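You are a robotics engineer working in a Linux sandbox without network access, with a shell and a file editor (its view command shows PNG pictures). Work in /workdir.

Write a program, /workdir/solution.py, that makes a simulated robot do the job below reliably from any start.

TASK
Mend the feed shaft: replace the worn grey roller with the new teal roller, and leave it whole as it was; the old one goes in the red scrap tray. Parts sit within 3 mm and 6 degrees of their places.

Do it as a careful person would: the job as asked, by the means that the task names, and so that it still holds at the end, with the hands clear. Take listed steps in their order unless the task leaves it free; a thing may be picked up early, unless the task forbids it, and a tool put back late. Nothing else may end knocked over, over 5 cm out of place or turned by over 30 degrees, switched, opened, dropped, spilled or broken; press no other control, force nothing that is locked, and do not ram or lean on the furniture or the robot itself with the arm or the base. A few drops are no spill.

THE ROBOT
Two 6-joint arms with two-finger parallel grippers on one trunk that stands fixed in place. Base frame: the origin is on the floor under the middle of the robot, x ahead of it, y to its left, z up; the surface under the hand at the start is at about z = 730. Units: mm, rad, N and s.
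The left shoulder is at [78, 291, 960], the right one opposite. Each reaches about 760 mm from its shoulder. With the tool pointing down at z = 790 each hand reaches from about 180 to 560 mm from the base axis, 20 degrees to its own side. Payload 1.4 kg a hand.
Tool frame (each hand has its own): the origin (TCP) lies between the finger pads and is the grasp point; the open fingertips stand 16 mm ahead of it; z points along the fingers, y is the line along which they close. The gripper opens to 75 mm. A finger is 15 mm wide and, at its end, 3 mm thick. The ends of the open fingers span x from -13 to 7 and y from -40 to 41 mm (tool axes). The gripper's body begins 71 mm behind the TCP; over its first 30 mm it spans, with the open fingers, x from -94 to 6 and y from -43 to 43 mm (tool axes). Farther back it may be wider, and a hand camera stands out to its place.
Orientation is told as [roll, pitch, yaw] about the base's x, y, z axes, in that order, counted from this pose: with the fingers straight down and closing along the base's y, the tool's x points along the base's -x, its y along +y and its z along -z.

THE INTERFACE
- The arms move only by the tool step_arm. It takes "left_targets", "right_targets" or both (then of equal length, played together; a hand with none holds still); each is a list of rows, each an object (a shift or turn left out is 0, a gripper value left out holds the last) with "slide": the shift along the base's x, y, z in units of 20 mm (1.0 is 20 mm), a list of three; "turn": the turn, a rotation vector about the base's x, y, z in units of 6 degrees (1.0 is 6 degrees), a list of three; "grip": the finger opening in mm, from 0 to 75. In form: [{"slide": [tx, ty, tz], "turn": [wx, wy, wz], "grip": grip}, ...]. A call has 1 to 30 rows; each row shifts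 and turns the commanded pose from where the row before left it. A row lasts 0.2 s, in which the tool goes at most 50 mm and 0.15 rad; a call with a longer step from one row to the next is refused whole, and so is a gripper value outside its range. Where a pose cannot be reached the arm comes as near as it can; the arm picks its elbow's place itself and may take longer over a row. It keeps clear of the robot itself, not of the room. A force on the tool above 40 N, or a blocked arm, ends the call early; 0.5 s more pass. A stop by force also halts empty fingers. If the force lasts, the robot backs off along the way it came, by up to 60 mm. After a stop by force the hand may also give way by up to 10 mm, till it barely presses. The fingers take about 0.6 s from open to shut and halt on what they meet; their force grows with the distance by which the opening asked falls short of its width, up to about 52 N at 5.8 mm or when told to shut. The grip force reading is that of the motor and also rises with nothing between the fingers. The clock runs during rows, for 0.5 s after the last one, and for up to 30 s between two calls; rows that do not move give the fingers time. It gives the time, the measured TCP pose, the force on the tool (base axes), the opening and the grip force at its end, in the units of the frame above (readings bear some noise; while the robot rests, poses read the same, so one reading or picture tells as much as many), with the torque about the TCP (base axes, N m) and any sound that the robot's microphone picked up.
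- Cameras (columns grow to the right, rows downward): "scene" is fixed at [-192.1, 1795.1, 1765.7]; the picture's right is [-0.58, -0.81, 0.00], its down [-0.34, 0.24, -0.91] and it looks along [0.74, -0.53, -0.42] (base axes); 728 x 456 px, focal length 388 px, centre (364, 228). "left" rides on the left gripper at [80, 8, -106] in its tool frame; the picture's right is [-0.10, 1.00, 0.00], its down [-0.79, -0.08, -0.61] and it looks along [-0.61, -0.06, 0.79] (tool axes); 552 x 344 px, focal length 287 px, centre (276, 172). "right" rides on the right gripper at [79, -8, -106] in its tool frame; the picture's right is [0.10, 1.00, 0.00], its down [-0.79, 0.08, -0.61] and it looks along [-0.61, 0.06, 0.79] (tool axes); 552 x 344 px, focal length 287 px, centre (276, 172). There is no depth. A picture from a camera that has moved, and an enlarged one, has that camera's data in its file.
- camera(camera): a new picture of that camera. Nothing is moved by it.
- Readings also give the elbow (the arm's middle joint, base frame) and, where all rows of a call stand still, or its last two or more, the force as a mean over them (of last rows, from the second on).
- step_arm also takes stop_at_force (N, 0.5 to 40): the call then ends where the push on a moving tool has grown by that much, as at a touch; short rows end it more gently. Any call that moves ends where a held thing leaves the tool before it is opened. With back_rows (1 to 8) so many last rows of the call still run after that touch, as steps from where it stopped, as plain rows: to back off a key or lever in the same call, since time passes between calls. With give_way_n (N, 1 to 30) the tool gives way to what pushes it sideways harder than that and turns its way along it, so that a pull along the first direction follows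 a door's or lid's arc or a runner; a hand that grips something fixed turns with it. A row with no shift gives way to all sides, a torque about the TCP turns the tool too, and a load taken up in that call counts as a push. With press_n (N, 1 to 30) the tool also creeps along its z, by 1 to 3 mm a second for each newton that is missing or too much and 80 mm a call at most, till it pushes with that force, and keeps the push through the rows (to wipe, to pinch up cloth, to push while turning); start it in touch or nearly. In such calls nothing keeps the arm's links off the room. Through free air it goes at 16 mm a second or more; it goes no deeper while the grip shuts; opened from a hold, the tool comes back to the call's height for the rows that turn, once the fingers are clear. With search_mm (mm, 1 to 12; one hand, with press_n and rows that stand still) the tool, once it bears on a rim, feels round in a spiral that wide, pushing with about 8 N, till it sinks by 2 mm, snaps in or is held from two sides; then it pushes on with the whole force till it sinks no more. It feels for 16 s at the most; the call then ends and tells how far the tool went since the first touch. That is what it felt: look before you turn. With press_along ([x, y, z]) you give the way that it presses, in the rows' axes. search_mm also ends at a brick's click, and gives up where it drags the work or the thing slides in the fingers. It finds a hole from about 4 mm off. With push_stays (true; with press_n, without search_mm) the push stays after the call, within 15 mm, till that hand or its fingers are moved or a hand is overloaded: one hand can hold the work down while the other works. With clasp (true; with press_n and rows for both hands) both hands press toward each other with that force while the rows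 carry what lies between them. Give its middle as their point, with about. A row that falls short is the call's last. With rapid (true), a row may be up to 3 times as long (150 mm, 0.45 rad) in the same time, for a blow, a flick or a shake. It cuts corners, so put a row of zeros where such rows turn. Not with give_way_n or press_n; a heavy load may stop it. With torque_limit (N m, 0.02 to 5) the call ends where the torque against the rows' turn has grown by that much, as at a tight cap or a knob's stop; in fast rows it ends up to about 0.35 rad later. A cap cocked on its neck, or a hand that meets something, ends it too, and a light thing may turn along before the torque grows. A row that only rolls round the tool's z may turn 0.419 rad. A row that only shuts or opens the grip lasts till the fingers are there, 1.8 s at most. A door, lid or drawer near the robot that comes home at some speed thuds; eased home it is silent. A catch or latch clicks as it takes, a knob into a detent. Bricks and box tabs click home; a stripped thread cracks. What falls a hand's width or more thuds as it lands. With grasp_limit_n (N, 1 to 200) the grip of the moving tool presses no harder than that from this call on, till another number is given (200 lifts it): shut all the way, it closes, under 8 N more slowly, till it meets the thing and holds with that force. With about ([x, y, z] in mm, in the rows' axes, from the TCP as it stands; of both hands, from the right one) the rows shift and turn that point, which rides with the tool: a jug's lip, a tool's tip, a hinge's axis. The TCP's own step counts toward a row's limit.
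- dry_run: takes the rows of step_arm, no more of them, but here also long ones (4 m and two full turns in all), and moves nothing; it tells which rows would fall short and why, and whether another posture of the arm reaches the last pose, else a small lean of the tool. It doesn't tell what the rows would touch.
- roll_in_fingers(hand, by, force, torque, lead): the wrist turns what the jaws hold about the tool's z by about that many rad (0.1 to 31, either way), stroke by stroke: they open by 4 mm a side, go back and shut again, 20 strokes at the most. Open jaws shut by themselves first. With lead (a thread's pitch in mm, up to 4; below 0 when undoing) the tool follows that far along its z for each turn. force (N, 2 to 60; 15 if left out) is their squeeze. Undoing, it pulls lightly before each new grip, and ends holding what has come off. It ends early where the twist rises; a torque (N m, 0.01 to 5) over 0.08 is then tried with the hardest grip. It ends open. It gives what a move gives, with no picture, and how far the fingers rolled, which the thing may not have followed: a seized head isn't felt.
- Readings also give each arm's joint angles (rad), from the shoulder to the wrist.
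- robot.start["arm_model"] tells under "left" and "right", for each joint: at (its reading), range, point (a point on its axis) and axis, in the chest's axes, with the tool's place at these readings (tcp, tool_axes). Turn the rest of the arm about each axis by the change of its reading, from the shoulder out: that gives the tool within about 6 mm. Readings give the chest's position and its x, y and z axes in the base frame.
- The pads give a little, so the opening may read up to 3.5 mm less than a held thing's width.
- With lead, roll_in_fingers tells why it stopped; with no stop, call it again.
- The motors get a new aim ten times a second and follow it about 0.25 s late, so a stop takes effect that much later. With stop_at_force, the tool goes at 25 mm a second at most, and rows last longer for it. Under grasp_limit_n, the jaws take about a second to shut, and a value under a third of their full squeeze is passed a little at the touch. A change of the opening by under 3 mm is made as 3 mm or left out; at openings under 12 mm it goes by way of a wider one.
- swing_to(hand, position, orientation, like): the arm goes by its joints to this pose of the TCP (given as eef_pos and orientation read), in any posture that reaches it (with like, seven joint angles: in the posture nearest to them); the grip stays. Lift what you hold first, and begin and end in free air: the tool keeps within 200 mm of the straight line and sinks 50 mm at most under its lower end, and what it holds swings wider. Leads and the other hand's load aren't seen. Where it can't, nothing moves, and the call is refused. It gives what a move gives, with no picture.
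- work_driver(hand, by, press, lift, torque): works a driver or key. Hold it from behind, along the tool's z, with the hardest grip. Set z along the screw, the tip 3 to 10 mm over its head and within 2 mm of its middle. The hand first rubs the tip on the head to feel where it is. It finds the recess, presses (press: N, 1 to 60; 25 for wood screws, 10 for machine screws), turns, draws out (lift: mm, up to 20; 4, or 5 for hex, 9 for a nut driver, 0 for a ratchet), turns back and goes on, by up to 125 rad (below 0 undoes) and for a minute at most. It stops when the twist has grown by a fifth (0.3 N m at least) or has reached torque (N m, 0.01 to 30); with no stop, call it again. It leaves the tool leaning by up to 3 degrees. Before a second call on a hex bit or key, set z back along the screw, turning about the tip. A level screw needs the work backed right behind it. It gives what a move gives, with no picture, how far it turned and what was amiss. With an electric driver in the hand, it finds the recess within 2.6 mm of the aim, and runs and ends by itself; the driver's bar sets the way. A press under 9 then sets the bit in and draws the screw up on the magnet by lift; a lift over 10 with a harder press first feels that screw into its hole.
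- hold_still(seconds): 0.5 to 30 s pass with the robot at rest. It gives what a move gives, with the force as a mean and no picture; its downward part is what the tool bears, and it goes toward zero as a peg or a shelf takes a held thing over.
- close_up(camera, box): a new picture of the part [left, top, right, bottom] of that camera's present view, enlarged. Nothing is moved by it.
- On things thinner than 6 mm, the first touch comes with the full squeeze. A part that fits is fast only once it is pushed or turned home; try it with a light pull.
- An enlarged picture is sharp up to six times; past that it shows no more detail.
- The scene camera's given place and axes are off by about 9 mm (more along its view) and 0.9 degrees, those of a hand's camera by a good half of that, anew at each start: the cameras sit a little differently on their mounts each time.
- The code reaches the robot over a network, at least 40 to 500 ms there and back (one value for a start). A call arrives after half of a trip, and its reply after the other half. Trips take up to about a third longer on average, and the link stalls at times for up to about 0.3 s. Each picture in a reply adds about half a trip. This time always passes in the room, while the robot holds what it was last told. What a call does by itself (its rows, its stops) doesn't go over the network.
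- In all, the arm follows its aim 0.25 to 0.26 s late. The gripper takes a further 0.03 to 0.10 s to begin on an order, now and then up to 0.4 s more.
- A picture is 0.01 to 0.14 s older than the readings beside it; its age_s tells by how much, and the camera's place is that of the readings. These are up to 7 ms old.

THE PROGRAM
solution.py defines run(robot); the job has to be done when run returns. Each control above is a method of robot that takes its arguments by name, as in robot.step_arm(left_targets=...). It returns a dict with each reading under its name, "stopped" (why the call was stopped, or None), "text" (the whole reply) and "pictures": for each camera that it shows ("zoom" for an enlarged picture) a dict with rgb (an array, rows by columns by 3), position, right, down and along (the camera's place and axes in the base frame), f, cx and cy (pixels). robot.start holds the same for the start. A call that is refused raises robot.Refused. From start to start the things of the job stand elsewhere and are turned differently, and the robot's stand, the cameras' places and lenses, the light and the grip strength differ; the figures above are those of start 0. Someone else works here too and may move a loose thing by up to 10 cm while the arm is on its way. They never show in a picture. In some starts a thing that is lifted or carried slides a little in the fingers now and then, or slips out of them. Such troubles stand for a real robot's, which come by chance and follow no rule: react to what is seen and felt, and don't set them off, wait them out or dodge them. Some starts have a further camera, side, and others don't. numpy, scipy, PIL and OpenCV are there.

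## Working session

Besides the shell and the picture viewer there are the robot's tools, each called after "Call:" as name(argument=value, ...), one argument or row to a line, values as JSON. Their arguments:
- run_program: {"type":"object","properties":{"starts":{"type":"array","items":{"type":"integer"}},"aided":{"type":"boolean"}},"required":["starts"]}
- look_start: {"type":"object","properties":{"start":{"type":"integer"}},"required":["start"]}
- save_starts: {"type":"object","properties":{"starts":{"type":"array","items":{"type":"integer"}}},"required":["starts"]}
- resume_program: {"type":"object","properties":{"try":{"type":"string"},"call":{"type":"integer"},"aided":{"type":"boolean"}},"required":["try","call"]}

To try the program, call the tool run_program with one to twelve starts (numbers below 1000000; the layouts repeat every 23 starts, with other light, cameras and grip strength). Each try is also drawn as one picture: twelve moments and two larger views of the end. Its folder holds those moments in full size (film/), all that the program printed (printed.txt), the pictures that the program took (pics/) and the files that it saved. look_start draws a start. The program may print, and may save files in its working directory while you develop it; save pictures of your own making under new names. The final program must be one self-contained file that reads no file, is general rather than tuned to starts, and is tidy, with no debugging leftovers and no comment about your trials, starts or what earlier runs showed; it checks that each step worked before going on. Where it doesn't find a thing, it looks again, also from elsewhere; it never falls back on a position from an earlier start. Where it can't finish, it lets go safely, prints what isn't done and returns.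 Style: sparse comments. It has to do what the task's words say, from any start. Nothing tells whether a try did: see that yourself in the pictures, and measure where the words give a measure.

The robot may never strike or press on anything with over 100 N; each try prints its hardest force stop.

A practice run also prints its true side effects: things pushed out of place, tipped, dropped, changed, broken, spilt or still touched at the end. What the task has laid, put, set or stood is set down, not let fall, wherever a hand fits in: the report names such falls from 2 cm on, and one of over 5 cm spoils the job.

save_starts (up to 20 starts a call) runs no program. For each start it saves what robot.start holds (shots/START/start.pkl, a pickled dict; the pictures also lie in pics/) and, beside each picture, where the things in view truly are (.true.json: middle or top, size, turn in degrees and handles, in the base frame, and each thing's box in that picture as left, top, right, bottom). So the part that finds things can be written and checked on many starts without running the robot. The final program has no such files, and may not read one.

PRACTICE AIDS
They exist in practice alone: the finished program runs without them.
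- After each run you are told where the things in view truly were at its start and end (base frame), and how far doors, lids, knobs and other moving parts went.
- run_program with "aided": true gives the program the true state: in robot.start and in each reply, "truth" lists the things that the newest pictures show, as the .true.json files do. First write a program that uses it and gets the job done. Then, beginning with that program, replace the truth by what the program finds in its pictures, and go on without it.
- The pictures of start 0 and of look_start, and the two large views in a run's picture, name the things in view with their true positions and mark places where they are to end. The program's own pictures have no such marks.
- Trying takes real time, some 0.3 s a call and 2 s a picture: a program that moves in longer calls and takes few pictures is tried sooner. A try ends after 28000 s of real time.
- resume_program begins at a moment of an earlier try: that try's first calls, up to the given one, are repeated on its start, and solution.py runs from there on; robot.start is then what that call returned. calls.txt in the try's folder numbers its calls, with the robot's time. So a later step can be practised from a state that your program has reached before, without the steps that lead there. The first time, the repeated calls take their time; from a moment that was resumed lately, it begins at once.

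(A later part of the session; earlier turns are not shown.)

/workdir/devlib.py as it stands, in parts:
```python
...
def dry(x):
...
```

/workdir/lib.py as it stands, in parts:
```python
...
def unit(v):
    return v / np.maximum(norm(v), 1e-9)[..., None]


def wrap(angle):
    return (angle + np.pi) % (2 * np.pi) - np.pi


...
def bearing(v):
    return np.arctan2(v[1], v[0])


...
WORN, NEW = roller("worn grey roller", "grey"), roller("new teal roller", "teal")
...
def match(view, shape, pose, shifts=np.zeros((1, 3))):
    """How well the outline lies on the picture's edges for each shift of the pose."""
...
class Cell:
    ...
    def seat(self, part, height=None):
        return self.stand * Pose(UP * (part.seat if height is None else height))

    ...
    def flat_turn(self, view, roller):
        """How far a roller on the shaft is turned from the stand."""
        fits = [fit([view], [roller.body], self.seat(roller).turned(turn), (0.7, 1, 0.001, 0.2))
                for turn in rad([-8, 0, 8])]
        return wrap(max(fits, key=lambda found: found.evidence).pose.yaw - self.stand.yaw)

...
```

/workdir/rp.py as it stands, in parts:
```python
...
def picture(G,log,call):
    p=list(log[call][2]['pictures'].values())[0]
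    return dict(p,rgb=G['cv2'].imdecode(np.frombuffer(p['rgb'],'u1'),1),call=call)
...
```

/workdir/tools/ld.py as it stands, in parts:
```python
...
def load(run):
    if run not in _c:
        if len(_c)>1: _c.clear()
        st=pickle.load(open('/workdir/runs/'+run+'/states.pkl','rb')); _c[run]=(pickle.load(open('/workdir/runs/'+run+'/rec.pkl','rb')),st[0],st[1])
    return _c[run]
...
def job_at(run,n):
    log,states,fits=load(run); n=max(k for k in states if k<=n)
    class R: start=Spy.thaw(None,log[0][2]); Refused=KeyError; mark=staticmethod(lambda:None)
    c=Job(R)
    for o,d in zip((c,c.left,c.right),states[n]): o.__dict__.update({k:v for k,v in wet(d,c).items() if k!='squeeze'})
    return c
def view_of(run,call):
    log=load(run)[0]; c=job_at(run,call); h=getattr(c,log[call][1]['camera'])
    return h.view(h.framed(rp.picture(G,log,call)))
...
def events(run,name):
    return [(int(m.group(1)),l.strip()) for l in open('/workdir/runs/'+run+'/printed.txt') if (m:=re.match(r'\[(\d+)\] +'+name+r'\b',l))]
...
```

View /workdir/v/a.png

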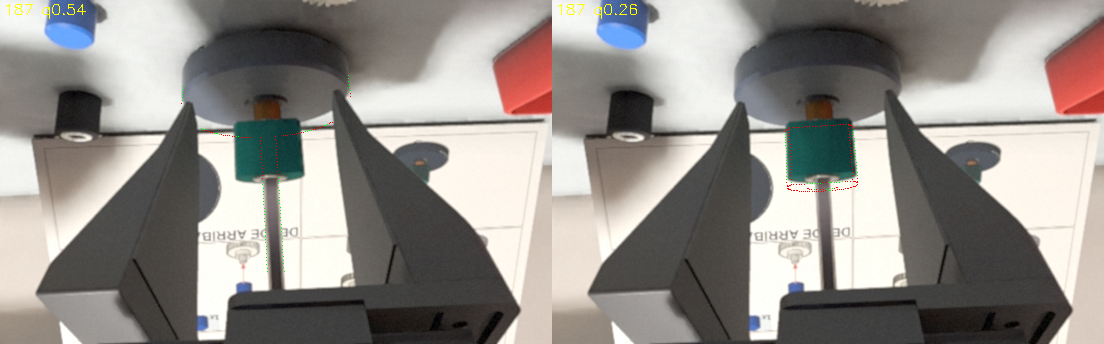

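```bash
cd /workdir; cat src/c_sight.py
```

```text
HUES = {"red": (3, 12, 0.6), "yellow": (39, 14, 0.56), "teal": (168, 25, 0.35), "blue": (227, 18, 0.34)}


def white_of(rgb):
    """The camera's colour cast, taken from the palest quarter of a picture."""
    pale = rgb[rgb.min(-1) >= np.percentile(rgb.min(-1), 75)] + 1.0
    return np.median(pale / pale.mean(1, keepdims=True), 0).clip(0.9, 1.1)


class View:
    """A picture with the place of its camera and the grippers that may hide things in it."""

    def __init__(self, picture, camera, blocks=()):
        self.rgb = picture["rgb"]
        self.size = np.array(self.rgb.shape[1::-1])
        self.focal = picture["f"]
        self.centre = np.array([picture["cx"], picture["cy"]]) - 0.5
        self.camera, self.blocks = camera, blocks
        self.smooth = cv2.GaussianBlur(np.float32(self.rgb), (0, 0), 0.8)

    def project(self, points):
        local = (points - self.camera.p) @ self.camera.R
        return self.centre + self.focal * local[..., :2] / np.maximum(local[..., 2:], 1)

    def ray(self, pixels):
        flat = (np.asarray(pixels, float) - self.centre) / self.focal
        return unit(np.concatenate([flat, np.ones_like(flat[..., :1])], -1) @ self.camera.R.T)

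    def at_height(self, pixels, height):
        ray = self.ray(pixels)
        return self.camera.p + ray * (height - self.camera.p[2]) / np.minimum(ray[..., 2:], -1e-3)

    def grain(self, point):
        """Millimetres to a pixel at a point."""
        return (point - self.camera.p) @ self.camera.axis / self.focal

    def shows(self, points, margin=0.4):
        pixels = self.project(points)
        seen = ((pixels > 3) & (pixels < self.size - 4)).all(-1)
        for planes in self.blocks:
            near = planes[:, :3] @ self.camera.p + planes[:, 3] - margin
            far = points[seen] @ planes[:, :3].T + (planes[:, 3] - margin)
            if ((near > 0) & (far > 0)).any(-1).all():
                continue
            cross = near / (near - far + 1e-9)
            enter, leave = np.where(far < near, cross, 0).max(-1), np.where(far > near, cross, 1).min(-1)
            seen[seen] = np.maximum(enter, 0) >= np.minimum(leave, 1)
        return seen

    def sample(self, image, pixels):
        rows = pixels.reshape(len(pixels), -1, 2).astype(np.float32)
        values = cv2.remap(image, rows, None, cv2.INTER_LINEAR, borderMode=cv2.BORDER_REPLICATE)
        return values.reshape(pixels.shape[:-1] + image.shape[2:])

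    @cached_property
    def light(self):
        return 255 * (self.smooth / 255) ** 1.8

    @cached_property
    def slopes(self):
        """Edge strength from 0 to 255 across each of eight directions."""
        image = cv2.GaussianBlur(16 * np.sqrt(np.float32(self.rgb) + 5), (0, 0), 1.5)
        dx, dy = cv2.Sobel(image, -1, 1, 0) / 8, cv2.Sobel(image, -1, 0, 1) / 8
        across = np.array([np.sqrt(cv2.transform((dx * np.cos(way) + dy * np.sin(way)) ** 2, np.ones((1, 3))))
                           for way in np.float32(np.arange(8) * np.pi / 8)])
        strength = np.maximum(across - np.roll(across, 4, 0), 0)
        return np.pad(np.uint8(255 * strength / (strength + 5)), ((0, 0), (1, 1), (1, 1)))

    @cached_property
    def texture(self):
        return self.slopes.max(0)[1:-1, 1:-1]

    @cached_property
    def colours(self):
        hue, strength, value = cv2.split(cv2.cvtColor(self.smooth, cv2.COLOR_RGB2HSV))
        lit = (value > 18) | (value > 6) & (strength > 0.7)
        masks = {name: lit & (np.abs((hue - middle + 180) % 360 - 180) < width) & (strength > least)
                 for name, (middle, width, least) in HUES.items()}
        bright = np.percentile(value, 85)
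        masks.update(black=value < 12 + 0.2 * bright, grey=strength < 0.43,
                     dark=(value < 25 + 0.5 * bright) & ((strength < 0.3) | (np.abs(hue - 225) < 50)))
        return {name: np.uint8(mask) for name, mask in masks.items()}

    @cached_property
    def oddness(self):
        """How much each pixel stands out from the surface round it, from 0 to 1."""
        around = cv2.medianBlur(np.ascontiguousarray(self.rgb, np.uint8), 71)
        contrast = np.tanh(2 * norm(np.log((self.smooth + 12) / (around + 12.0))))
        return np.float32(0.4 * contrast + 0.6 * self.texture / 255)

    def shifted(self, shift):
        view = copy(self)
        view.camera = self.camera + shift
        view.blocks = [np.c_[planes[:, :3], planes[:, 3] - planes[:, :3] @ shift] for planes in self.blocks]
        return view

    def without(self, corners):
        """The same view, not to be trusted where a convex thing hides it."""
        view = copy(self)
        view.blocks = [*self.blocks, ConvexHull(corners).equations]
        return view

    def normals(self, points, tangents):
        return unit(self.project(points + 0.1 * tangents) - self.project(points))[:, ::-1] * [-1, 1]

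    def edges(self, points, tangents, reach):
        """Where the picture's edges lie next to predicted ones: pixels, normals and how clear they are."""
        pixels, normals = self.project(points), self.normals(points, tangents)
        steps = np.arange(-reach - 1, reach + 1.01, 0.5)
        line = pixels[:, None] + steps[:, None] * normals[:, None]
        beside = 2 * normals[:, None, ::-1] * [-1, 1]
        light = sum(self.sample(self.light, line + k * beside) for k in (-1, 0, 1)) / 3
        slope, steps = norm(light[:, 2:] - light[:, :-2]), steps[1:-1]
        best = np.argmax(slope * np.exp(-0.8 * (steps / reach) ** 2), 1).clip(1, len(steps) - 2)
        before, peak, after = (slope[np.arange(len(best)), best + k] for k in (-1, 0, 1))
        offset = steps[best] + 0.5 * np.clip((before - after) / np.minimum(before - 2 * peak + after, -1e-6) / 2, -1, 1)
        level = light[np.arange(len(best)), best + 1].mean(-1)
        return pixels + offset[:, None] * normals, normals, peak ** 2 / (peak ** 2 + 2 + 0.5 * level)


def seen_edges(view, shape, pose, step):
    eye = pose.inv(view.camera.p)
    points, tangents = shape(eye, step) if callable(shape) else outline(shape, eye, step)
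    seen = view.shows(pose(points))
    return points[seen], tangents[seen], seen.sum() / max(len(seen), 1)


def match(view, shape, pose, shifts=np.zeros((1, 3))):
    """How well the outline lies on the picture's edges for each shift of the pose."""
    points, tangents, _ = seen_edges(view, shape, pose, 5 * view.grain(pose.p))
    if len(points) < 6:
        return np.zeros(len(shifts))
    points = pose(points)
    normals = view.normals(points, tangents @ pose.R.T)
    way = np.round(np.arctan2(normals[:, 1], normals[:, 0]) * 8 / np.pi).astype(int) % 8
    local, scores = np.float32(view.camera.inv(points).T[:, None]), []
    (column, row), rows = (view.centre + 1).tolist(), int(view.size[1]) + 2
    for some in np.array_split(np.float32(shifts @ view.camera.R), 1 + len(shifts) // 400):
        x, y, z = local + some.T[..., None]
        scale = float(view.focal) / np.maximum(z, 1)
        y = np.clip(y * scale + row, 0, rows - 1) + np.float32(way * rows)
        scores.append(cv2.remap(view.slopes.reshape(8 * rows, -1), x * scale + column, y, cv2.INTER_NEAREST).mean(1))
    return np.concatenate(scores) / 255


def grid(*spans):
    """All combinations of values from -reach to reach, for each (reach, step)."""
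    axes = [np.arange(-int(reach / step), int(reach / step) + 1) * step for reach, step in spans]
    return np.stack(np.meshgrid(*axes, indexing="ij"), -1).reshape(-1, len(axes))


def hunt(view, shape, pose, reach, lean=0.0, middle=0.0):
    """The best match within reach of the pose, leaning by up to lean about a point at height middle."""
    pivot = pose(UP * middle)
    sight = swing(view.camera.axis, unit(pivot - view.camera.p)) @ view.camera.R
    step = 2 * view.grain(pivot)
    shifts = grid((reach, step), (reach, step), (min(reach, 14), 0.035 * norm(pivot - view.camera.p))) @ sight.T
    best = (-1, pose)
    for turn in grid((lean, 0.06), (0, 1), (lean, 0.03)) @ sight.T:
        leaning = Pose(pivot, spin(turn) @ pose.R) * Pose(-UP * middle)
        scores = match(view, shape, leaning, shifts)
        if scores.max() > best[0]:
            best = scores.max(), leaning + shifts[scores.argmax()]
    return best[1]


class Fit(namedtuple("Fit", "pose quality share count")):
    """A pose, the share of its outline that lies on edges, the share in view, and the outline's length in points."""

    @property
    def evidence(self):
        return self.count * (self.quality - 0.25)


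def fit(views, shape, pose, spread, reaches=(6, 4, 3, 2.5), prior=None, hinge=np.zeros(3)):
    """Refines a pose on the edges.

    spread is its doubt about the prior as (level, height, lean, turn); about the hinge it may swing freely.
    """
    prior = pose if prior is None else prior
    doubts = np.vstack([np.diag(np.array(spread, float)[[0, 0, 1, 2, 2, 3]]), np.r_[0, 0, 0, 0.15 * hinge]])
    doubts = doubts @ np.kron(np.eye(2), prior.R)
    stiffness = np.linalg.inv(doubts.T @ doubts)
    for reach in reaches:
        marks, shares = [], []
        for view in views:
            points, tangents, share = seen_edges(view, shape, pose, 3 * view.grain(pose.p))
            shares.append(share)
            if len(points):
                marks.append((view, points, *view.edges(pose(points), tangents @ pose.R.T, reach)))
        if not marks:
            return Fit(pose, 0.0, 0.0, 0)
        clear = np.concatenate([mark[4] for mark in marks])
        for _ in range(3):
            misses, slopes = [], []
            for view, points, pixels, normals, _ in marks:
                local = (view.camera.inv * pose)(points)
                pull = np.c_[normals, -(normals * local[:, :2]).sum(1) / local[:, 2]] * view.focal / local[:, 2:]
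                pull = pull @ view.camera.R.T @ pose.R
                misses.append(((view.project(pose(points)) - pixels) * normals).sum(1))
                slopes.append(np.c_[pull, np.cross(points, pull)])
            miss, slope = np.concatenate(misses), np.vstack(slopes)
            weighted = slope.T * clear / (1 + (3.5 * miss / reach) ** 2) ** 2
            away = prior.inv * pose
            pose = pose.nudged(-np.linalg.solve(weighted @ slope + stiffness,
                                                weighted @ miss + stiffness @ np.r_[away.p, spin_of(away.R)]))
    return Fit(pose, np.mean((np.abs(miss) < 1) & (clear > 0.3)), max(shares), len(miss))


def colour_share(view, solids, pose, shifts=np.zeros((1, 3))):
    """How much of the solids, above all the first, shows their colours, for each shift of the pose."""
    shares = []
    for colour, points in patches(solids, pose.inv(view.camera.p)):
        points = pose(points)
        points = points[view.shows(points)] if len(shifts) == 1 else points
        if len(points):
            shares.append(view.sample(view.colours[colour], view.project(points + shifts[:, None])).mean(1))
    return np.minimum(np.mean(shares, 0), shares[0] + 0.2) if shares else np.zeros(len(shifts))


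def track(view, solids, pose, reach, spread, lean=0.0):
    """The pose of a thing that is expected within reach of a pose, or None if it isn't there."""
    middle = max(solid.high for solid in solids) / 2
    found = fit([view], solids, hunt(view, solids, pose, reach, lean, middle), spread, prior=pose)
    there = found.quality > 0.4 and found.share > 0.3 and colour_share(view, solids, found.pose)[0] > 0.55
    return found.pose if there else None


def search(views, solids, centre, reach, count=4):
    """The likeliest places within reach (x, y) of centre for a thing that stands at centre's height."""
    found = []
    for view, offset in product(views, grid((reach[0] + 30, 60), (reach[1] + 30, 60), (0, 1))):
        pose = Pose(centre + offset)
        if view.grain(pose.p) < 0.1:
            continue
        step = max(1.5, 1.3 * view.grain(pose.p))
        shifts = grid((31, step), (31, step), (0, 1))
        shifts = shifts[view.shows(pose.p + shifts + UP * solids[0].high / 2)]
        shares = colour_share(view, solids, pose, shifts) if len(shifts) > 1 else np.zeros(1)
        if shares.max() > 0.4:
            scores = shares * (0.15 + match(view, solids, pose, shifts))
            found.append((scores.max(), pose.p + shifts[scores.argmax()]))
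    places = []
    for _, place in sorted(found, key=lambda item: -item[0]):
        if all(norm(place - other) > 30 for other in places):
            places.append(place)
    return places[:count]


def likely_places(views, part, cells, weights, count=5):
    """The cells of a level grid, 3 mm apart, where the views agree that something like the part lies."""
    maps = []
    for view in views:
        seen = view.shows(cells, margin=7)
        coloured = cv2.erode(view.colours[part.colour], np.ones((5, 5) if part.colour == "grey" else (1, 1)))
        signs = seen * view.sample(view.oddness * coloured, view.project(cells))
        maps.append(np.ma.array(cv2.GaussianBlur(signs, (0, 0), part.body.radius / 6), mask=~seen))
    maps = np.ma.array(maps)
    scores = (np.ma.median(maps, 0) * np.minimum(maps.count(0) / 3, 1)).filled(0) * weights
    places = []
    while len(places) < count and scores.max() > 0.02:
        places.append(cells.reshape(-1, 3)[scores.argmax()])
        scores[norm(cells - places[-1]) < 32] = 0
    return places


def blob(view, colour, point):
    """The pixels of the patch of a colour that best combines size and nearness to a point."""
    mask = cv2.morphologyEx(view.colours[colour], cv2.MORPH_OPEN, np.ones((3, 3), np.uint8))
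    count, labels, stats, centres = cv2.connectedComponentsWithStats(mask)
    if count < 2:
        return None
    away = norm(centres[1:] - view.project(point)) * view.grain(point)
    return np.argwhere(labels == 1 + np.argmax(stats[1:, cv2.CC_STAT_AREA] / (1 + (away / 30) ** 2)))[:, ::-1]


def poses_by_silhouette(views, part, centre, count=8):
    """Poses, upright or not, whose silhouettes agree best with the part's coloured patches."""
    corners = corners_of([part.body]) - part.middle
    leans = [spin(UP * 0)] + [spin(heading(way) * lean) for lean in rad(np.arange(10, 91, 10))
                              for way in rad(np.arange(0, 360, 15))]
    turns = [spin(UP * yaw) for yaw in rad(np.arange(0, 360, 15 if part.flatted else 360))]
    axes = np.array([lean @ turn for lean in leans for turn in turns])
    ways = np.array([heading(angle)[:2] for angle in rad(np.arange(0, 360, 15))])
    for _ in range(2):
        misses, slopes = [], []
        for view in views:
            pixels = blob(view, part.colour, centre)
            if pixels is None:
                return []
            drawn = view.project(corners @ axes.transpose(0, 2, 1) + centre)
            misses.append(((pixels @ ways.T).max(0) - (drawn @ ways.T).max(1)) * view.grain(centre))
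            slopes.append(ways @ (view.project(centre + np.eye(3)) - view.project(centre)).T * view.grain(centre))
        miss, slope = np.hstack(misses), np.vstack(slopes)
        centres = centre + miss @ np.linalg.pinv(slope).T
        order = np.argsort(np.abs(miss - (centres - centre) @ slope.T).mean(1))
        centre = centres[order[0]]
    chosen = []
    for index in order[:400]:
        if all(np.trace(axes[index].T @ axes[other]) < 2.85 for other in chosen):
            chosen.append(index)
    return [Pose(centres[index], axes[index]) * Pose(-part.middle) for index in chosen[:count]]


def agree(views, part, poses, lean):
    """Fits one pose to several views, each of which has placed the part a little differently."""
    middles = np.array([fit([view], part.solids, pose, (6, 3, 0.02, 0.1)).pose(part.middle)
                        for view, pose in zip(views, poses)])
    rays = unit(middles - [view.camera.p for view in views])
    across = np.eye(3) - rays[:, :, None] * rays[:, None]
    middle = np.linalg.solve(across.sum(0) + 0.01 * np.eye(3),
                             np.einsum("nij,nj->i", across, middles) + 0.01 * middles.mean(0))
    misses = np.einsum("nij,nj->ni", across, middle - middles)
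    views = [view.shifted(miss) for view, miss in zip(views, misses)]
    found = fit(views, part.solids, Pose(middle, poses[0].R) * Pose(-part.middle), (3, 3, lean, 0.15))
    shares = [colour_share(view, part.solids, found.pose)[0] for view in views]
    return found if norm(misses).max() < 5 and np.mean(shares) > 0.45 else None


def cross_check(eye, side_view, part, pose):
    """Corrects how far a part is from the eye that saw it by the bearing that a second camera has on it."""
    ray = unit(pose(part.middle) - eye)
    shifts, body = grid((7, 0.5), (4, 0.5)) @ [ray, UP], [part.body._replace(edges=part.body.edges + "b")]
    best = pose + shifts[np.argmax(match(side_view, body, pose, shifts) - (norm(shifts) / 25) ** 2)]
    seen = fit([side_view], body, best, (0.5, 0.5, 0.001, 0.001), (3, 2.5)).pose.p
    across = np.cross(seen - side_view.camera.p, UP)
    pose += ray * ((seen - pose.p) @ across) / (ray @ across)
    return pose + UP * (seen - pose.p) / 2


def recognise(views, part, point):
    """The pose of a part that lies near a point in any way, or None."""
    guesses = []
    for axes in part.rests():
        poses = [hunt(view, part.solids, Pose(point, axes) * Pose(-part.middle), 20) for view in views]
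        guesses.append((sum(match(view, part.solids, pose)[0] for view, pose in zip(views, poses)), poses))
    fits = [(agree(views, part, poses, 0.003), 0.25) for _, poses in sorted(guesses, key=lambda g: -g[0])[:8]]
    if part.colour != "grey":
        for pose in poses_by_silhouette(views, part, point):
            found = agree(views, part, [hunt(view, part.solids, pose, 3) for view in views], 0.15)
            fits.append((found, 0.33 if found and 0.19 < abs(found.pose.axis[2]) < 0.98 else 0.45))
    fits = [(found.count * (found.quality - doubt), found.pose)
            for found, doubt in fits if found and found.quality > 0.42]
    return max(fits, key=lambda item: item[0])[1] if fits else None


def best_turn(views, solids, poses):
    """The turn about its axis that best fits a keyed thing, given its pose in each view."""
    return max(rad(np.arange(0, 360, 5)),
               key=lambda turn: sum(match(view, solids, pose.turned(turn))[0] for view, pose in zip(views, poses)))


def key_turn(view, pose):
    """How far the gear is turned from a pose, going by the straight side of its dark bore."""
    cells = (grid((6, 0.1), (6, 0.1), (0, 1)) + (GEAR.length - 0.5) * UP).reshape(121, 121, 3)
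    shade = view.sample(view.smooth, view.project(pose(cells))).mean(-1)
    labels = cv2.connectedComponents(np.uint8(shade <= np.percentile(shade, [15, 70]) @ [0.6, 0.4]))[1]
    bore = cells[labels == labels[60, 60]]

    def flatness(turn):
        extents = (bore - bore.mean(0)) @ heading(turn)
        return np.exp(4 * extents - 5 * extents.max()).sum()

    return max(rad(np.arange(360)), key=flatness)


def tooth_phase(view, pose):
    """How far the gear is turned from a pose, within half a tooth."""
    angles = np.arange(20 * TEETH) * np.pi / (10 * TEETH)
    ring = np.array([16 * heading(angle) + GEAR.body.high * UP for angle in angles])
    seen = view.shows(pose(ring)) & in_sight(ring, pose.inv(view.camera.p), GEAR.body, GEAR.solids)
    shade = np.log(view.sample(view.smooth, view.project(pose(ring))).mean(-1) + 10)
    contrast = (np.roll(shade, 10) - shade) * (seen & np.roll(seen, 10))
    wave = np.mean(contrast * np.exp(1j * TEETH * (angles - FIRST_GAP)))
    return np.angle(wave) / TEETH if abs(wave) > 0.05 else 0.0


def inside(mask):
    """How many cells deep each cell lies in a mask; negative outside it."""
    depths = [cv2.distanceTransform(np.uint8(side), cv2.DIST_L2, 5) for side in (np.pad(mask, 1), ~np.pad(mask, 1))]
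    return (depths[0] - depths[1])[1:-1, 1:-1]


class TableMap:
    """Where there is bare table, and where the wooden board lies."""
    REACH, STEP = (360, 520), 4
    WOOD = (0.16, -0.27)  # its red and blue against green, relative to the table's

    def __init__(self, views, stand):
        self.centre = stand.p
        cells = self.cells()
        apart = norm(cells - stand.p)
        looks, bare, wood = np.zeros([3, *apart.shape])
        for view in views:
            steep = unit(cells - view.camera.p)[..., 2] < -0.3
            seen = view.shows(cells, margin=4) & (apart > 62) & steep
            pixels = view.project(cells)
            logs = np.log(view.sample(view.smooth, pixels) + 12)
            tint = logs[..., ::2] - logs[..., 1:2]
            sample = tint[seen & (apart < 220) & (norm(tint) < 0.2)]
            if len(sample) > 200:
                tint -= np.median(sample, 0)
                looks += seen
                bare += seen & (norm(tint) < 0.15) & (view.sample(view.texture, pixels) < 140)
                wood += seen & (norm(tint - self.WOOD) < 0.1)
        labels = cv2.connectedComponents(np.uint8((bare > 0.6 * looks) | (apart <= 70)), connectivity=4)[1]
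        self.room = self.STEP * inside(labels == labels[self.index(stand.p)])
        self.board = self.STEP * inside(self.board_in(wood > 0.5 * looks))
        self.foreign, self.inland = self.sort_out()

    def cells(self):
        cells = grid(*[(reach, self.STEP) for reach in self.REACH], (0, 1)) + self.centre
        return cells.reshape(2 * self.REACH[0] // self.STEP + 1, -1, 3)

    def board_in(self, mask):
        """The mask's biggest patch with its gaps filled, if it is about as big as the board."""
        mask = cv2.morphologyEx(np.uint8(mask), cv2.MORPH_OPEN, np.ones((4, 4), np.uint8))
        contours, filled = cv2.findContours(mask, cv2.RETR_EXTERNAL, cv2.CHAIN_APPROX_SIMPLE)[0], 0 * mask
        for patch in sorted(contours, key=cv2.contourArea)[-1:]:
            if 10000 < cv2.contourArea(cv2.convexHull(patch)) * self.STEP ** 2 < 42000:
                cv2.fillConvexPoly(filled, cv2.convexHull(patch), 1)
        return filled > 0

    def index(self, points):
        index = np.clip((points - self.centre)[..., :2] + self.REACH, 0, 2 * np.array(self.REACH)) / self.STEP
        return tuple(np.moveaxis(np.round(index).astype(int), -1, 0))

    def at(self, points):
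        """How far points lie inside the bare table and inside the board."""
        index = self.index(points)
        return self.room[index], self.board[index]

    def sort_out(self):
        """Which cells hold something other than table or board, and how far each is from the table's near edge."""
        cells = self.cells()
        beyond = np.max([self.at(cells * share) for share in np.linspace(0.4, 0.97, 20)], (0, 1)) > 8
        neither = (self.room < 4) & (self.board < -24)
        return neither & beyond, self.STEP * inside(~neither | beyond)
```

```bash
cd /workdir; cat > /tmp/rel.py <<'EOF'
"""hand's spring-back on opening at the shaft, and how the teal turned"""
import pickle,sys,re,numpy as np
for run in sys.argv[1:]:
    log=pickle.load(open('/workdir/runs/'+run+'/rec.pkl','rb')); out=[]
    for l in open('/workdir/runs/'+run+'/printed.txt'):
        m=re.match(r'\[(\d+)\] +seated',l)
        if not m: continue
        i=int(m.group(1))-2; n,kw,r=log[i]
        side=next((k[:-8] for k in kw if 'targets' in k),None)
        if not side or 'grip' not in kw[side+'_targets'][0]: continue
        p=next(x[2] for x in log[i-1::-1] if x[0]=='step_arm')
        d=np.array(r[side+'_eef_pos'])-p[side+'_eef_pos']
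        def y(r):
            T={t['name']:t for t in r.get('truth',[]) if 'centre' in t}
            return T['new teal roller']['yaw'] if 'new teal roller' in T else 0
        out.append('F%2.0f h%.1f v%+.1f t%+d'%(p[side+'_ft_force'][2],np.hypot(*d[:2]),d[2],y(log[i+1][2])-y(p)))
    print(run[4:],' | '.join(out))
EOF
python3 /tmp/rel.py $(ls runs | grep -E '^0(45|50)')
```

```text
start31 F 9 h0.6 v-3.3 t+20 | F 8 h0.7 v+1.1 t+0 | F 2 h0.1 v+0.0 t+0 | F 5 h0.2 v+0.9 t+0 | F 5 h0.7 v+0.4 t+0
start37 F 6 h0.7 v-1.1 t+0 | F 5 h0.3 v-1.5 t+0 | F 3 h0.0 v-0.2 t+0 | F 1 h0.3 v-0.4 t+0 | F 5 h0.4 v-1.5 t+0
start38 F 9 h0.3 v+1.1 t+0 | F 4 h0.2 v+0.3 t+0 | F 2 h0.2 v-0.1 t+0 | F 5 h0.6 v+0.7 t+0 | F 5 h0.2 v+0.4 t+0
start46 F11 h0.6 v+1.2 t-1 | F 3 h0.2 v-0.1 t+0 | F 6 h0.4 v+1.0 t+0 | F12 h0.4 v+1.6 t+0 | F 4 h0.7 v-0.9 t+0
start47 F 7 h0.4 v-1.9 t+0 | F 4 h0.6 v-1.7 t+0 | F 5 h1.9 v-2.8 t+0 | F 2 h0.2 v-0.1 t+0 | F10 h0.8 v-4.0 t+0
start48 F 7 h1.2 v-2.3 t+0 | F 6 h0.8 v-1.3 t+0 | F 6 h0.4 v-1.3 t+0 | F 9 h0.2 v-2.2 t+0 | F 6 h1.2 v-2.2 t+0
start49 F 9 h0.3 v-1.9 t+0 | F 6 h0.5 v-2.8 t+0 | F 6 h1.4 v-3.7 t+0 | F 2 h0.7 v-1.9 t+0 | F 5 h0.9 v-1.3 t+0
start51 F 7 h0.6 v-2.3 t+0 | F 6 h0.6 v+0.9 t+0 | F 7 h0.6 v+0.8 t+0 | F 3 h0.5 v-0.1 t+0 | F 6 h0.4 v+1.0 t+0
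start52 F 8 h0.5 v-1.8 t+0 | F 9 h1.1 v-2.2 t+0 | F 6 h1.0 v+1.4 t+0 | F 7 h0.5 v-3.2 t+0 | F 5 h0.6 v-2.1 t+0
start53 F 9 h0.4 v+1.8 t+0 | F 8 h0.6 v+1.1 t+0 | F 6 h0.4 v+1.1 t+0 | F 6 h0.3 v+0.3 t+0 | F 2 h0.6 v-0.6 t+0
start54 F 8 h0.8 v-1.0 t-2 | F 6 h0.5 v+1.1 t+1 | F 8 h0.3 v+1.3 t+0 | F 3 h1.2 v-1.2 t+0 | F 4 h0.4 v+0.8 t+0
start55 F 6 h0.9 v-4.0 t+0 | F 6 h0.2 v-0.5 t+0 | F 3 h0.2 v-0.1 t+0 | F10 h1.0 v-2.1 t+0 | F 6 h0.6 v-1.1 t+0
start31 F 6 h0.6 v+1.1 t+0 | F 2 h0.1 v+0.0 t+0 | F 6 h1.4 v+1.0 t+0 | F 7 h0.1 v+1.0 t+0
start37 F 8 h0.4 v-1.5 t+0 | F 8 h0.1 v-2.6 t+0 | F 7 h0.1 v-1.4 t-14 | F 7 h0.4 v-2.3 t+0
start38 F12 h0.4 v+1.7 t+0 | F 5 h0.2 v+0.5 t+0 | F 6 h0.4 v+0.9 t+0 | F 2 h0.2 v-0.1 t+0
start42 F10 h1.7 v-2.2 t+0 | F 6 h0.6 v-0.5 t+0 | F 3 h0.1 v-0.1 t+0 | F 2 h0.1 v-0.1 t+0
start47 F 8 h0.9 v-4.0 t+2 | F 6 h0.5 v-1.9 t+0 | F 7 h0.7 v-2.5 t-1 | F 3 h1.0 v-1.0 t+0
start49 F 8 h1.7 v-4.8 t+0 | F 6 h0.4 v-1.6 t+0 | F 6 h0.8 v-2.2 t+0 | F 8 h0.5 v-4.3 t+0
start51 F 9 h0.6 v+1.2 t-2 | F 7 h0.9 v+0.8 t+0 | F 7 h0.4 v+0.8 t+0 | F11 h0.3 v+1.4 t+0
start54 F 7 h0.5 v+1.3 t+0 | F 5 h0.7 v+0.9 t+0 | F 4 h0.4 v+1.0 t+1 | F10 h0.5 v+1.5 t+0
```

```bash
cd /workdir; cat src/f_plan.py
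```

```text
OPENING = 20  # how much wider than a part the fingers open

# the tool's pose in the part's frame, the part's width there, and a penalty for being off square
Grasp = namedtuple("Grasp", "tool width skew")


def grasps(part):
    """The ways of holding an upright part by its sides."""
    radius, flat = part.body.radius, part.body.flat

    def grasp(yaw, width, centre=0.0, skew=0.0):
        return Grasp(tip_at([centre, 0, part.hold] - 3 * heading(yaw), yaw, part.pitch), width, skew)

    if not part.flatted:
        return [grasp(rad(yaw), 2 * radius) for yaw in (range(15, 360, 30) if part.keyed else range(0, 360, 10))]
    return ([grasp(rad(end + skew), 2 * radius, skew=rad(abs(skew)) / 4)
             for end in (0, 180) for skew in (-22, -11, 0, 11, 22)]
            + [grasp(rad(yaw), radius + flat, (flat - radius) / 2) for yaw in (-90, 90)])


def loose_grasps(part, place):
    """The ways of taking a part by its sides or ends however it lies, with the fingertips just clear of the surface."""
    floor, middle = part.foot(place)[2], UP * (part.body.low + part.body.high) / 2
    lean = bearing(place.axis if abs(place.axis[2]) < 0.99 else place.R[:, 0])
    for yaw, pitch in product(lean + rad(np.arange(0, 360, 10)), rad([52, 45, 36, 25, 10, -10, -25])):
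        axes = attitude(yaw, pitch)
        across = axes[:, 1] @ place.R
        if not 0.1 < abs(across[2]) < 0.995:
            extent = (part.corners - middle) @ across
            tool = Pose(place(middle + across * (extent.max() + extent.min()) / 2) - 9 * axes[:, 2], axes)
            tool += UP * max(floor + 2.5 - tool([TIP, TIP * [-1, 1, 1]])[:, 2].min(), 0)
            on_corner = part.flatted and 0.38 < abs(across[0]) < 0.99
            yield Grasp(place.inv * tool, np.ptp(extent), min(3 * abs(across[2]), 0.5) + 0.6 * on_corner)


def release_pitches(part, held, standing):
    """Tool pitches at which a part that is let go ends standing, or else on its side, as (its lean, pitch)."""
    if abs(held.axis[1]) > 0.7:
        return [] if standing else [(0, rad(25)), (0, rad(10))]
    level, options = np.arctan2(-held.axis[0], -held.axis[2]), set()
    turns, leeway = ((0, 180)[:1 + part.reversible], 25) if standing else ((-90, 90), 7 if part is GEAR else 18)
    for best, (low, high) in product(wrap(level + rad(turns)), rad([(-38, 56), (-32, 50), (-26, 44), (-20, 38)])):
        options.add((abs(best - np.clip(best, low, high)), np.clip(best, low, high)))
    return sorted(option for option in options if option[0] < rad(leeway))


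def all_release_pitches(part, held):
    return [pitch for standing in (True, False) for _, pitch in release_pitches(part, held, standing)]


def facing(tool):
    """The yaw of a tool pose."""
    return bearing(tool.R[:, 1]) - np.pi / 2


def strain(hand, tool, lean=0.0):
    """How far a tool pose is turned from the arm's easiest yaw."""
    return abs(wrap(facing(tool) - hand.yaw_to(tool.p) - lean))


def stretch(hand, spots, yaws, pitch):
    """How far tool poses at these spots and yaws lie outside the arm's comfortable range."""
    ways = np.stack([np.cos(yaws), np.sin(yaws)], -1)
    wrist, camera = (spots[:, None, :2] + ways * (attitude(0, pitch) @ point)[0] for point in (WRIST, CAMERA))
    away = norm(wrist - hand.shoulder[:2])
    return np.max([away - 480 - 130 * min(pitch, 0), 240 - away, 240 - camera[..., 0], 0 * away], 0) / 40


def settled(part, axes):
    """How a part comes to rest when it is let go so turned."""
    if part.reversible and axes[2, 2] < 0:
        axes = axes * [1, -1, -1]
    return swing(axes[:, 2], UP) @ axes if axes[2, 2] > 0.7 else axes


class Planner(Cell):
    def touches(self, points, margin, part=None):
        """Which points come within a margin of the loose things other than a part."""
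        hit = self.over_tray(points, 8 + margin) & (points[:, 2] < TABLE + 38) & (part is not WORN)
        for other, place in self.places.items():
            if other is not part:
                near = norm((points - place(other.middle))[:, :2]) < other.body.radius + margin
                hit |= near & (points[:, 2] < place(other.corners)[:, 2].max() + 4 + margin)
        return hit

    def fits(self, hand, tool, gap, part, landing=False):
        """Whether the hand can come down to a pose and touch nothing but the part; a landing needs more room."""
        if strain(hand, tool) > rad(80) or norm((tool.p - hand.other.home.p)[:2]) < 225:
            return False
        points, margin = tool(gripper_points(round(gap))), max(7 - 2 * self.setbacks, 1) + 5 * landing
        height = points[:, 2] - TABLE
        apart = norm((points - self.stand.p)[:, :2]) - margin
        hit = (height < -4) | (apart < 22) & (height < 140 + margin) | (apart < 46) & (height < 20 + margin)
        hit |= self.touches(points, margin, part) & ~(self.over_tray(points, -12) & self.over_tray(tool.p[None], -12))
        room, board = self.table.at(points)
        if landing:
            hit |= (room < 4) & (board > -24) & (height < BOARD) | self.unknown_ground(points)
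            hit |= self.table.foreign[self.table.index(points)] & (height < 38)
        else:
            hit |= (board > 0) & (height < BOARD - 3 - self.setbacks)
            hit |= self.unknown_ground(points) & (norm(points[:, :2]) > norm(tool.p[:2]) + 70)
        return (not hit.any() and hand.arm.reaches(tool, 0.14 if landing else 0.1)
                and hand.arm.reaches(tool + 60 * UP, 0.09 if landing else 0.05))

    def spots(self, part):
        """Free places on the table or the board, the handiest first."""
        spots = self.stand.p + grid((260, 14), (420, 14), (0, 1))
        room, board = self.table.at(spots)
        spots[:, 2] = TABLE + BOARD * (board > 0)
        room, apart = np.maximum(room, board - 4), norm(spots - self.stand.p)
        good = (room > part.body.radius + 16) & (apart > 88) & ~self.over_tray(spots, 35)
        good &= (norm(spots[:, :2]) < norm(self.stand.p[:2]) + 40) | (board > 0)
        for other, place in self.places.items():
            if other is not part:
                good &= norm((spots - place(other.middle))[:, :2]) > max(56 - 4 * self.setbacks, 44)
        for point in self.avoided:
            good &= norm((spots - point)[:, :2]) > 45
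        cost = apart - 3 * np.minimum(room, 50) - np.minimum(self.table.inland[self.table.index(spots)], 125)
        cost += 0.3 * np.abs(norm((spots - self.left.shoulder)[:, :2]) - 450)
        return spots[good][np.argsort(cost[good])]

    def landings(self, hand, part, held, gap, pitch, spots):
        """Poses at which the hand, so pitched, can let go of a part that sits thus in its fingers."""
        options = sorted(product(range(len(spots)), range(-60, 61, 10)), key=lambda pair: pair[0] + pair[1] ** 2 / 50)
        for index, turn in options:
            spot = spots[index]
            place = part.resting(spot, attitude(hand.yaw_to(spot) + rad(turn), pitch) @ held.R)
            if self.fits(hand, place * held.inv, gap + OPENING, part, landing=len(spots) > 1):
                yield place

    def landing_in_tray(self, hand):
        for pitch in all_release_pitches(WORN, hand.held):
            for place in self.landings(hand, WORN, hand.held, hand.gap, pitch, [self.tray]):
                return place
        raise Trouble("the tray is out of reach")

    def shaft_grasps(self, part, hands):
        """The hands and grasps that suit a part on the shaft, the easiest first."""
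        options = []
        for hand, grasp in product(hands, grasps(part)):
            lean = -np.sign(hand.shoulder[1]) * rad(10 + 15 * self.variation)
            options.append((strain(hand, self.seat(part) * grasp.tool, lean) + grasp.skew, hand, grasp))
        for cost, hand, grasp in sorted(options, key=lambda option: option[0]):
            tools = [self.seat(part, height) * grasp.tool for height in (part.seat, SHAFT_TOP + 30)]
            tools.append(tools[0] - 50 * heading(facing(tools[0])))
            if cost < rad(52) and all(hand.arm.reaches(tool) for tool in tools):
                yield hand, grasp

    def suiting(self, part):
        """The hands and grasps with which a part may go on to where it belongs."""
        if part is WORN:
            return [(self.left, grasp) for grasp in grasps(part)]
        return list(self.shaft_grasps(part, self.hands if part is NEW else [self.left]))

    def taker(self, part, place, suiting, limit=70):
        """The first of these hands and grasps that can take the part where it stands, and the part's pose."""
        options = [(hand, grasp, place) for hand, grasp in suiting if stands(place)]
        if not part.keyed:
            options = [(hand, grasp, upright(place.p, place.yaw + rad(turn)))
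                       for hand, grasp, _ in options[:1] for turn in sorted(range(-180, 180, 10), key=abs)]
        for most, (hand, grasp, place) in product((40, limit), options):
            tool = place * grasp.tool
            if strain(hand, tool) < rad(most) and self.fits(hand, tool, grasp.width + OPENING, part):
                return hand, grasp, place
        return None

    def next_effort(self, part, axes, suiting, spots, yaws):
        """How awkward the next grasp is after letting go at each spot and yaw; axes is the part's turn at yaw zero."""
        standing = axes[2, 2] > 0.7
        if not standing:
            ways = [(hand, yaws + bearing(-end * axes[:, 2]), 0)
                    for hand in self.hands for end in (1, -1)[:1 + part.reversible]]
        elif part.keyed:
            ways = [(hand, yaws + facing(Pose(R=axes) * grasp.tool), grasp.skew) for hand, grasp in suiting]
        else:
            ways = [(self.left, 0 * yaws + self.left.yaw_to(spots)[:, None], 0)]
        return np.min([wrap(yaw - hand.yaw_to(spots)[:, None]) ** 2 + skew
                       + stretch(hand, spots, yaw, part.pitch if standing else rad(45)) for hand, yaw, skew in ways], 0)

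    def relays(self, part, source, suiting, standing):
        """The ways to move a part and leave it standing, or else lying, as (hand, grasp, landing), easiest first."""
        spots, turns, options = self.spots(part), rad(np.arange(-70, 71, 10)), []
        spots = np.vstack([spots[:30:2], spots[30::3]])
        awkward = np.linspace(0, 0.4, len(spots))[:, None] + 0.5 * turns ** 2
        for hand, grasp in product(self.hands, loose_grasps(part, source)):
            tool, pitches = source * grasp.tool, release_pitches(part, grasp.tool.inv, standing)
            if not pitches or not self.fits(hand, tool, grasp.width + OPENING, part):
                continue
            effort = 0.5 * strain(hand, tool) ** 2 + 0.2 * abs(tool.axis[2] + 0.8) + grasp.skew + awkward
            yaws = hand.yaw_to(spots)[:, None] + turns
            for lean, pitch in pitches:
                axes = settled(part, attitude(0, pitch) @ grasp.tool.inv.R)
                costs = effort + 2 * (lean + stretch(hand, spots, yaws, pitch))
                costs += self.next_effort(part, axes, suiting, spots, yaws)
                options += [(row.min(), hand, grasp, spot, yaw[row.argmin()], pitch)
                            for row, spot, yaw in zip(costs, spots, yaws)]
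        for _, hand, grasp, spot, yaw, pitch in sorted(options, key=lambda option: option[0])[:6000]:
            place = part.resting(spot, attitude(yaw, pitch) @ grasp.tool.inv.R)
            if self.fits(hand, place * grasp.tool, grasp.width + OPENING, part, landing=True):
                yield hand, grasp, place

    def plan_relay(self, part):
        """A hand, grasp and landing after which the part can be taken where it belongs, or at least be stood up."""
        source, suiting = self.places[part], self.suiting(part)
        for standing in (True, False):
            first, tried = None, [source]
            for hand, grasp, place in islice(self.relays(part, source, suiting, standing), 400):
                rest = part.resting(part.foot(place), settled(part, place.R))
                if len(tried) > 30 or any(alike(rest, other, 25, 0.15) for other in tried):
                    continue
                if self.taker(part, rest, suiting, 55) if standing else any(self.relays(part, rest, suiting, True)):
                    return hand, grasp, place
                first, tried = first or (hand, grasp, place), tried + [rest]
            if first:
                return first
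        raise Trouble(f"the {part.name} is out of reach")

    def holding_pose(self, hand):
        """Where the hand's shut fingertips press on the stand's foot from the side."""
        for turn, pitch in product((0, 12, -10, 24, 36), (55, 45)):
            yaw = hand.yaw_to(self.stand.p) + rad(turn)
            axes = attitude(yaw, rad(pitch), rad(-90))
            tool = Pose(self.stand.p + (BASE_TOP + 2) * UP - 19 * heading(yaw) - 16 * axes[:, 2], axes)
            points = tool(gripper_points(0)) - 12 * heading(yaw)
            if hand.arm.reaches(tool, 0.05) and not self.touches(points, 8).any():
                return tool
        raise Trouble("the stand can't be held down")

    def lookouts(self, hand, tools, gap):
        """Poses from which the other hand sees the shaft's tip from the side, clear of this one at these poses."""
        taken = KDTree(np.vstack([tool(gripper_points(round(gap))) for tool in tools]))
        links, arm = KDTree(np.vstack([hand.arm.skeleton(tool) for tool in tools])), hand.other.arm
        for distance, spread, pitch in product((310, 350, 400), (75, 65, 85, 55, 100, 45), (28, 22, 38, 14)):
            yaw = facing(tools[0]) + np.sign(hand.shoulder[1]) * rad(spread)
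            pose = looking_at(self.stand.p + 75 * UP, distance, yaw, rad(pitch), rad(40))
            points = pose(gripper_points(75))
            if (taken.query(points)[0].min() > 25 and self.clear_above(points) and arm.reaches(pose, 0.05)
                    and links.query(arm.skeleton(pose))[0].min() > 125):
                yield pose
```

```bash
cd /workdir; cat /tmp/ld.py; cat /tmp/ty.py
```

```text
import sys,pickle,numpy as np,cv2
sys.path.insert(0,'/workdir'); import rp
G=rp.namespace(); globals().update({k:v for k,v in G.items() if not k.startswith('__')})
fit=G['_fit']
_c={}
def load(run):
    if run not in _c:
        if len(_c)>1: _c.clear()
        st=pickle.load(open('/workdir/runs/'+run+'/states.pkl','rb')); _c[run]=(pickle.load(open('/workdir/runs/'+run+'/rec.pkl','rb')),st[0],st[1])
    return _c[run]
def views_at(run,call,k=0):
    log,states,fits=load(run); n,vs,shape,pose,q,share=[f for f in fits if f[0]==call][k]
    return [View(rp.picture(G,log,c),wet(cam),list(b)) for c,cam,b in vs],wet(shape),wet(pose)
def job_at(run,n):
    log,states,fits=load(run); n=max(k for k in states if k<=n)
    class R: start=Spy.thaw(None,log[0][2]); Refused=KeyError; mark=staticmethod(lambda:None)
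    c=Job(R)
    for o,d in zip((c,c.left,c.right),states[n]): o.__dict__.update({k:v for k,v in wet(d,c).items() if k!='squeeze'})
    return c
def view_of(run,call):
    log=load(run)[0]; c=job_at(run,call); h=getattr(c,log[call][1]['camera'])
    return h.view(h.framed(rp.picture(G,log,call)))
import re
RUNS=['042_start%d'%s for s in (4,6,7,8,11,14,15,16,17,19,32,41)]
def events(run,name):
    return [(int(m.group(1)),l.strip()) for l in open('/workdir/runs/'+run+'/printed.txt') if (m:=re.match(r'\[(\d+)\] +'+name+r'\b',l))]
def replayer(run,n):
    """job in its state after call n, whose picture calls return the following recorded pictures"""
    log=load(run)[0]; c=job_at(run,n); pos=[n]
    def nxt(**k):
        pos[0]+=1
        while log[pos[0]][0]=='step_arm': pos[0]+=1
        return {'pictures':{list(log[pos[0]][2]['pictures'])[0]:rp.picture(G,log,pos[0])}}
    class R: camera=close_up=staticmethod(nxt); mark=staticmethod(lambda:None)
    for h in c.hands:
        h.robot=R; h.note([r for nm,k,r in log[:n+1] if nm=='step_arm'][-1])
    R.job=c; G['FITS'].clear(); G['QUIET'][0]=True
    return c
def label(im,t,x=1):
    m=int(im.shape[1]*(1-x)/2); im=im[:,m:im.shape[1]-m].copy(); cv2.putText(im,t,(3,14),0,.5,(0,255,255)); return im
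def last_fit(k=-1):
    n,vs,shape,r=G['FITS'][k]; return vs,shape,r
exec(open('/tmp/ld.py').read())
import re
def true_yaws(run):
    return None
for run in (sys.argv[1:] or RUNS):
    log,states,fits=load(run); out=[]
    for n,l in sorted(events(run,'sight_stand')+events(run,'find_stand')):
        c=job_at(run,n); part=WORN if WORN in c.stack else NEW if (NEW in c.stack or 'seated' in ''.join(x for m,x in events(run,'seated') if m==n)) else None
        if not part: continue
        v=view_of(run,n); sol=[part.body]
        best=max((fit([v],sol,c.seat(part)*upright(0*UP,rad(t)),(.7,1,.001,.2)) for t in (-8,0,8)),key=lambda f:f.evidence)
        flat=np.degrees(wrap(bearing(v.camera.p-c.stand.p)-c.stand.yaw))
        out.append('%d%s%s %.0f(%.2f,%.0f)'%(n,log[n][1]['camera'][0],part.name[0],np.degrees(wrap(best.pose.yaw-c.stand.yaw)),best.quality,flat))
    print(run[4:],'yaw %.1f'%np.degrees(c.stand.yaw),' '.join(out))
```

```bash
cd /workdir; cat > /tmp/ft.py <<'EOF'
exec(open('/tmp/ld.py').read())
import os
rows=[]
for run in sys.argv[1:]:
    log,states,fits=load(run); seat=[n for n,l in events(run,'seated')][0]; T={}
    calls=sorted(set([n for n,l in events(run,'sight_stand')+events(run,'find_stand') if n>=seat]))
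    for n in calls:
        for i in range(n+1):
            T.update({t['name']:t for t in log[i][2].get('truth',[]) if 'centre' in t})
        c=job_at(run,n); v=view_of(run,n)
        true=(T['new teal roller']['yaw']-T['feed shaft stand']['yaw']+180)%360-180
        ang=np.degrees(wrap(bearing(v.camera.p-c.stand.p)-c.stand.yaw)); el=np.degrees(np.arcsin(unit(v.camera.p-c.seat(NEW).p)[2]))
        rows.append(dict(run=run,n=n,true=true,ang=ang,el=el,pic=rp.picture(G,log,n),rgb=v.rgb,cam=dry(v.camera),blocks=list(v.blocks),stand=dry(c.stand),stack=len(c.stack),kind='find' if n in [m for m,l in events(run,'find_stand')] else 'own' if n in [m for m,l in events(run,'seated')] else 'watch',est=np.degrees(c.flat_turn(v,NEW))))
pickle.dump(rows,open('/tmp/ft_%s.pkl'%sys.argv[1],'wb'))
EOF
nproc; R=($(ls runs | grep -E '^0(45|50)')); for k in 0 5 10 15; do python3 /tmp/ft.py ${R[@]:$k:5} & done; wait
cat > /tmp/ft2.py <<'EOF'
import pickle,glob,numpy as np
rows=sum([pickle.load(open(f,'rb')) for f in sorted(glob.glob('/tmp/ft_*.pkl'))],[])
for run in sorted({r['run'] for r in rows}):
    print(run[:3]+run[9:],' '.join('%s%d/%d:%+.0f%s'%(r['kind'][0],r['ang'],r['el'],r['est']-r['true'],'(t%d)'%r['true'] if abs(r['true'])>3 else '') for r in rows if r['run']==run))
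EOF
python3 /tmp/ft2.py
```

```text
2
04531 o97/25:-24(t23) w77/29:+1(t23) o-2/30:-1(t23) w77/29:+1(t23) o-1/35:-1(t23) w92/29:-0(t23) o11/39:+1(t23) w76/29:-0(t23) o0/42:+0(t23) f-14/57:-2(t23)
04537 o11/19:-0 w45/29:-1 o-32/30:-7 w46/29:-1 o-31/33:-4 w30/29:-2 o-47/39:-2 w46/29:-1 o-31/41:-2 f-47/57:-2
04538 o-95/20:-0 w15/30:+1 o-63/32:+0 w16/30:+0 o-62/36:+0 w31/30:+4 o-48/40:+0 w17/29:+2 o-63/44:-0 f-78/58:+0
04546 o-4/20:+17 w87/29:+2 o7/30:+1 w88/29:+2 o7/34:+0 w92/29:+2 o12/39:+1 w87/29:+2 o6/41:+1 f-13/57:+1
04547 o-92/18:-1 w27/30:+1 o-50/29:-1 w26/30:+1 o-53/33:-1 w31/30:+0 o-46/39:-1 w26/30:+0 o-50/40:-1 f-69/57:-1
04548 o25/19:+2 w-23/28:-1 o-101/28:+0 w-22/29:-1 o-101/34:+0 f-106/57:-1 w-27/29:-1 o-106/38:-0 w-32/29:-1 o-110/41:+0 f-105/57:-0
04549 o94/19:+1 w77/30:+1 o-3/29:-0 w76/30:+1 o-2/33:-2 w61/30:+1 o-18/37:+0 w76/30:+2 o-3/41:+0 f-18/48:-0
04551 o96/20:+2 w46/30:+3 o-33/31:-1 w46/30:+3 o-34/36:-0 w61/31:+2 o-17/42:-0 w46/30:+3 o-33/43:-0 f-46/58:-1
04552 o3/18:+4 w-3/30:+0 o-83/29:-0 w-3/30:+1 o-82/33:-1 w2/30:+0 o-78/38:-0 w-3/30:+1 o-83/41:+1 f-99/57:-2
04553 f-50/57:-173(t162) w68/21:+4(t-4) o-12/18:+13(t-4) w26/31:+3(t-4) o-53/29:+0 w25/31:+3 o-52/35:+0 w30/31:+2 o-48/38:+0 w25/30:+1 o-52/41:-0 f-50/57:-1
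04554 o94/19:+2 w76/30:+2 o-1/31:+14 w76/29:+3 o-1/35:+2 w92/30:+7 o13/39:+2 w76/30:+3 o-1/42:+2 f-12/57:+1
04555 o94/15:-0 w15/28:-0 o-62/30:+1 w16/28:+0 o-61/34:+1 w31/28:+1 o-47/38:+0 w16/28:+0 o-61/41:+1 f-73/57:+2
05031 o11/20:-11 w77/29:+1 o-2/30:+1 w77/29:+2 o-2/35:+3 w92/29:+5 o11/39:-0 w76/29:+1
05037 o0/16:-23 f-39/56:-3 w36/29:-1 o-41/28:-2 w36/29:-1 o-41/34:-3(t-12) w41/29:-1(t-12) o-48/38:-2(t-12) w37/30:-1(t-12)
05038 o-94/20:+0 w16/30:+3 o-63/32:+1 w16/30:-1 o-63/36:+0 w31/30:+5 o-48/41:-0 w16/30:+1
05042 o18/18:+2 w106/30:+2 o26/30:+3 w107/30:+2 o28/35:+3 w101/30:+4 o13/40:+1 w106/30:+2
05047 o-94/17:-1 w26/30:+1 o-51/29:-1 w26/30:+1 o-51/33:+0 w31/30:+2 o-46/38:+0 w26/30:+1
05049 o-14/16:+10 w77/30:+1 o-3/29:+1 w76/30:+2 o-3/33:+10 w61/29:+1 o-18/36:+0 w76/29:+1
05051 o-21/21:+6 w46/30:+2 o-33/31:-1 w46/30:+3 o-33/36:-1 w61/30:+2 o-18/40:+1 w46/30:+3
05054 o1/21:+8 w75/30:+0 o-2/31:+12 w76/30:+0 o-3/35:+9 w91/30:+2 o12/39:-1 w76/30:+1
```

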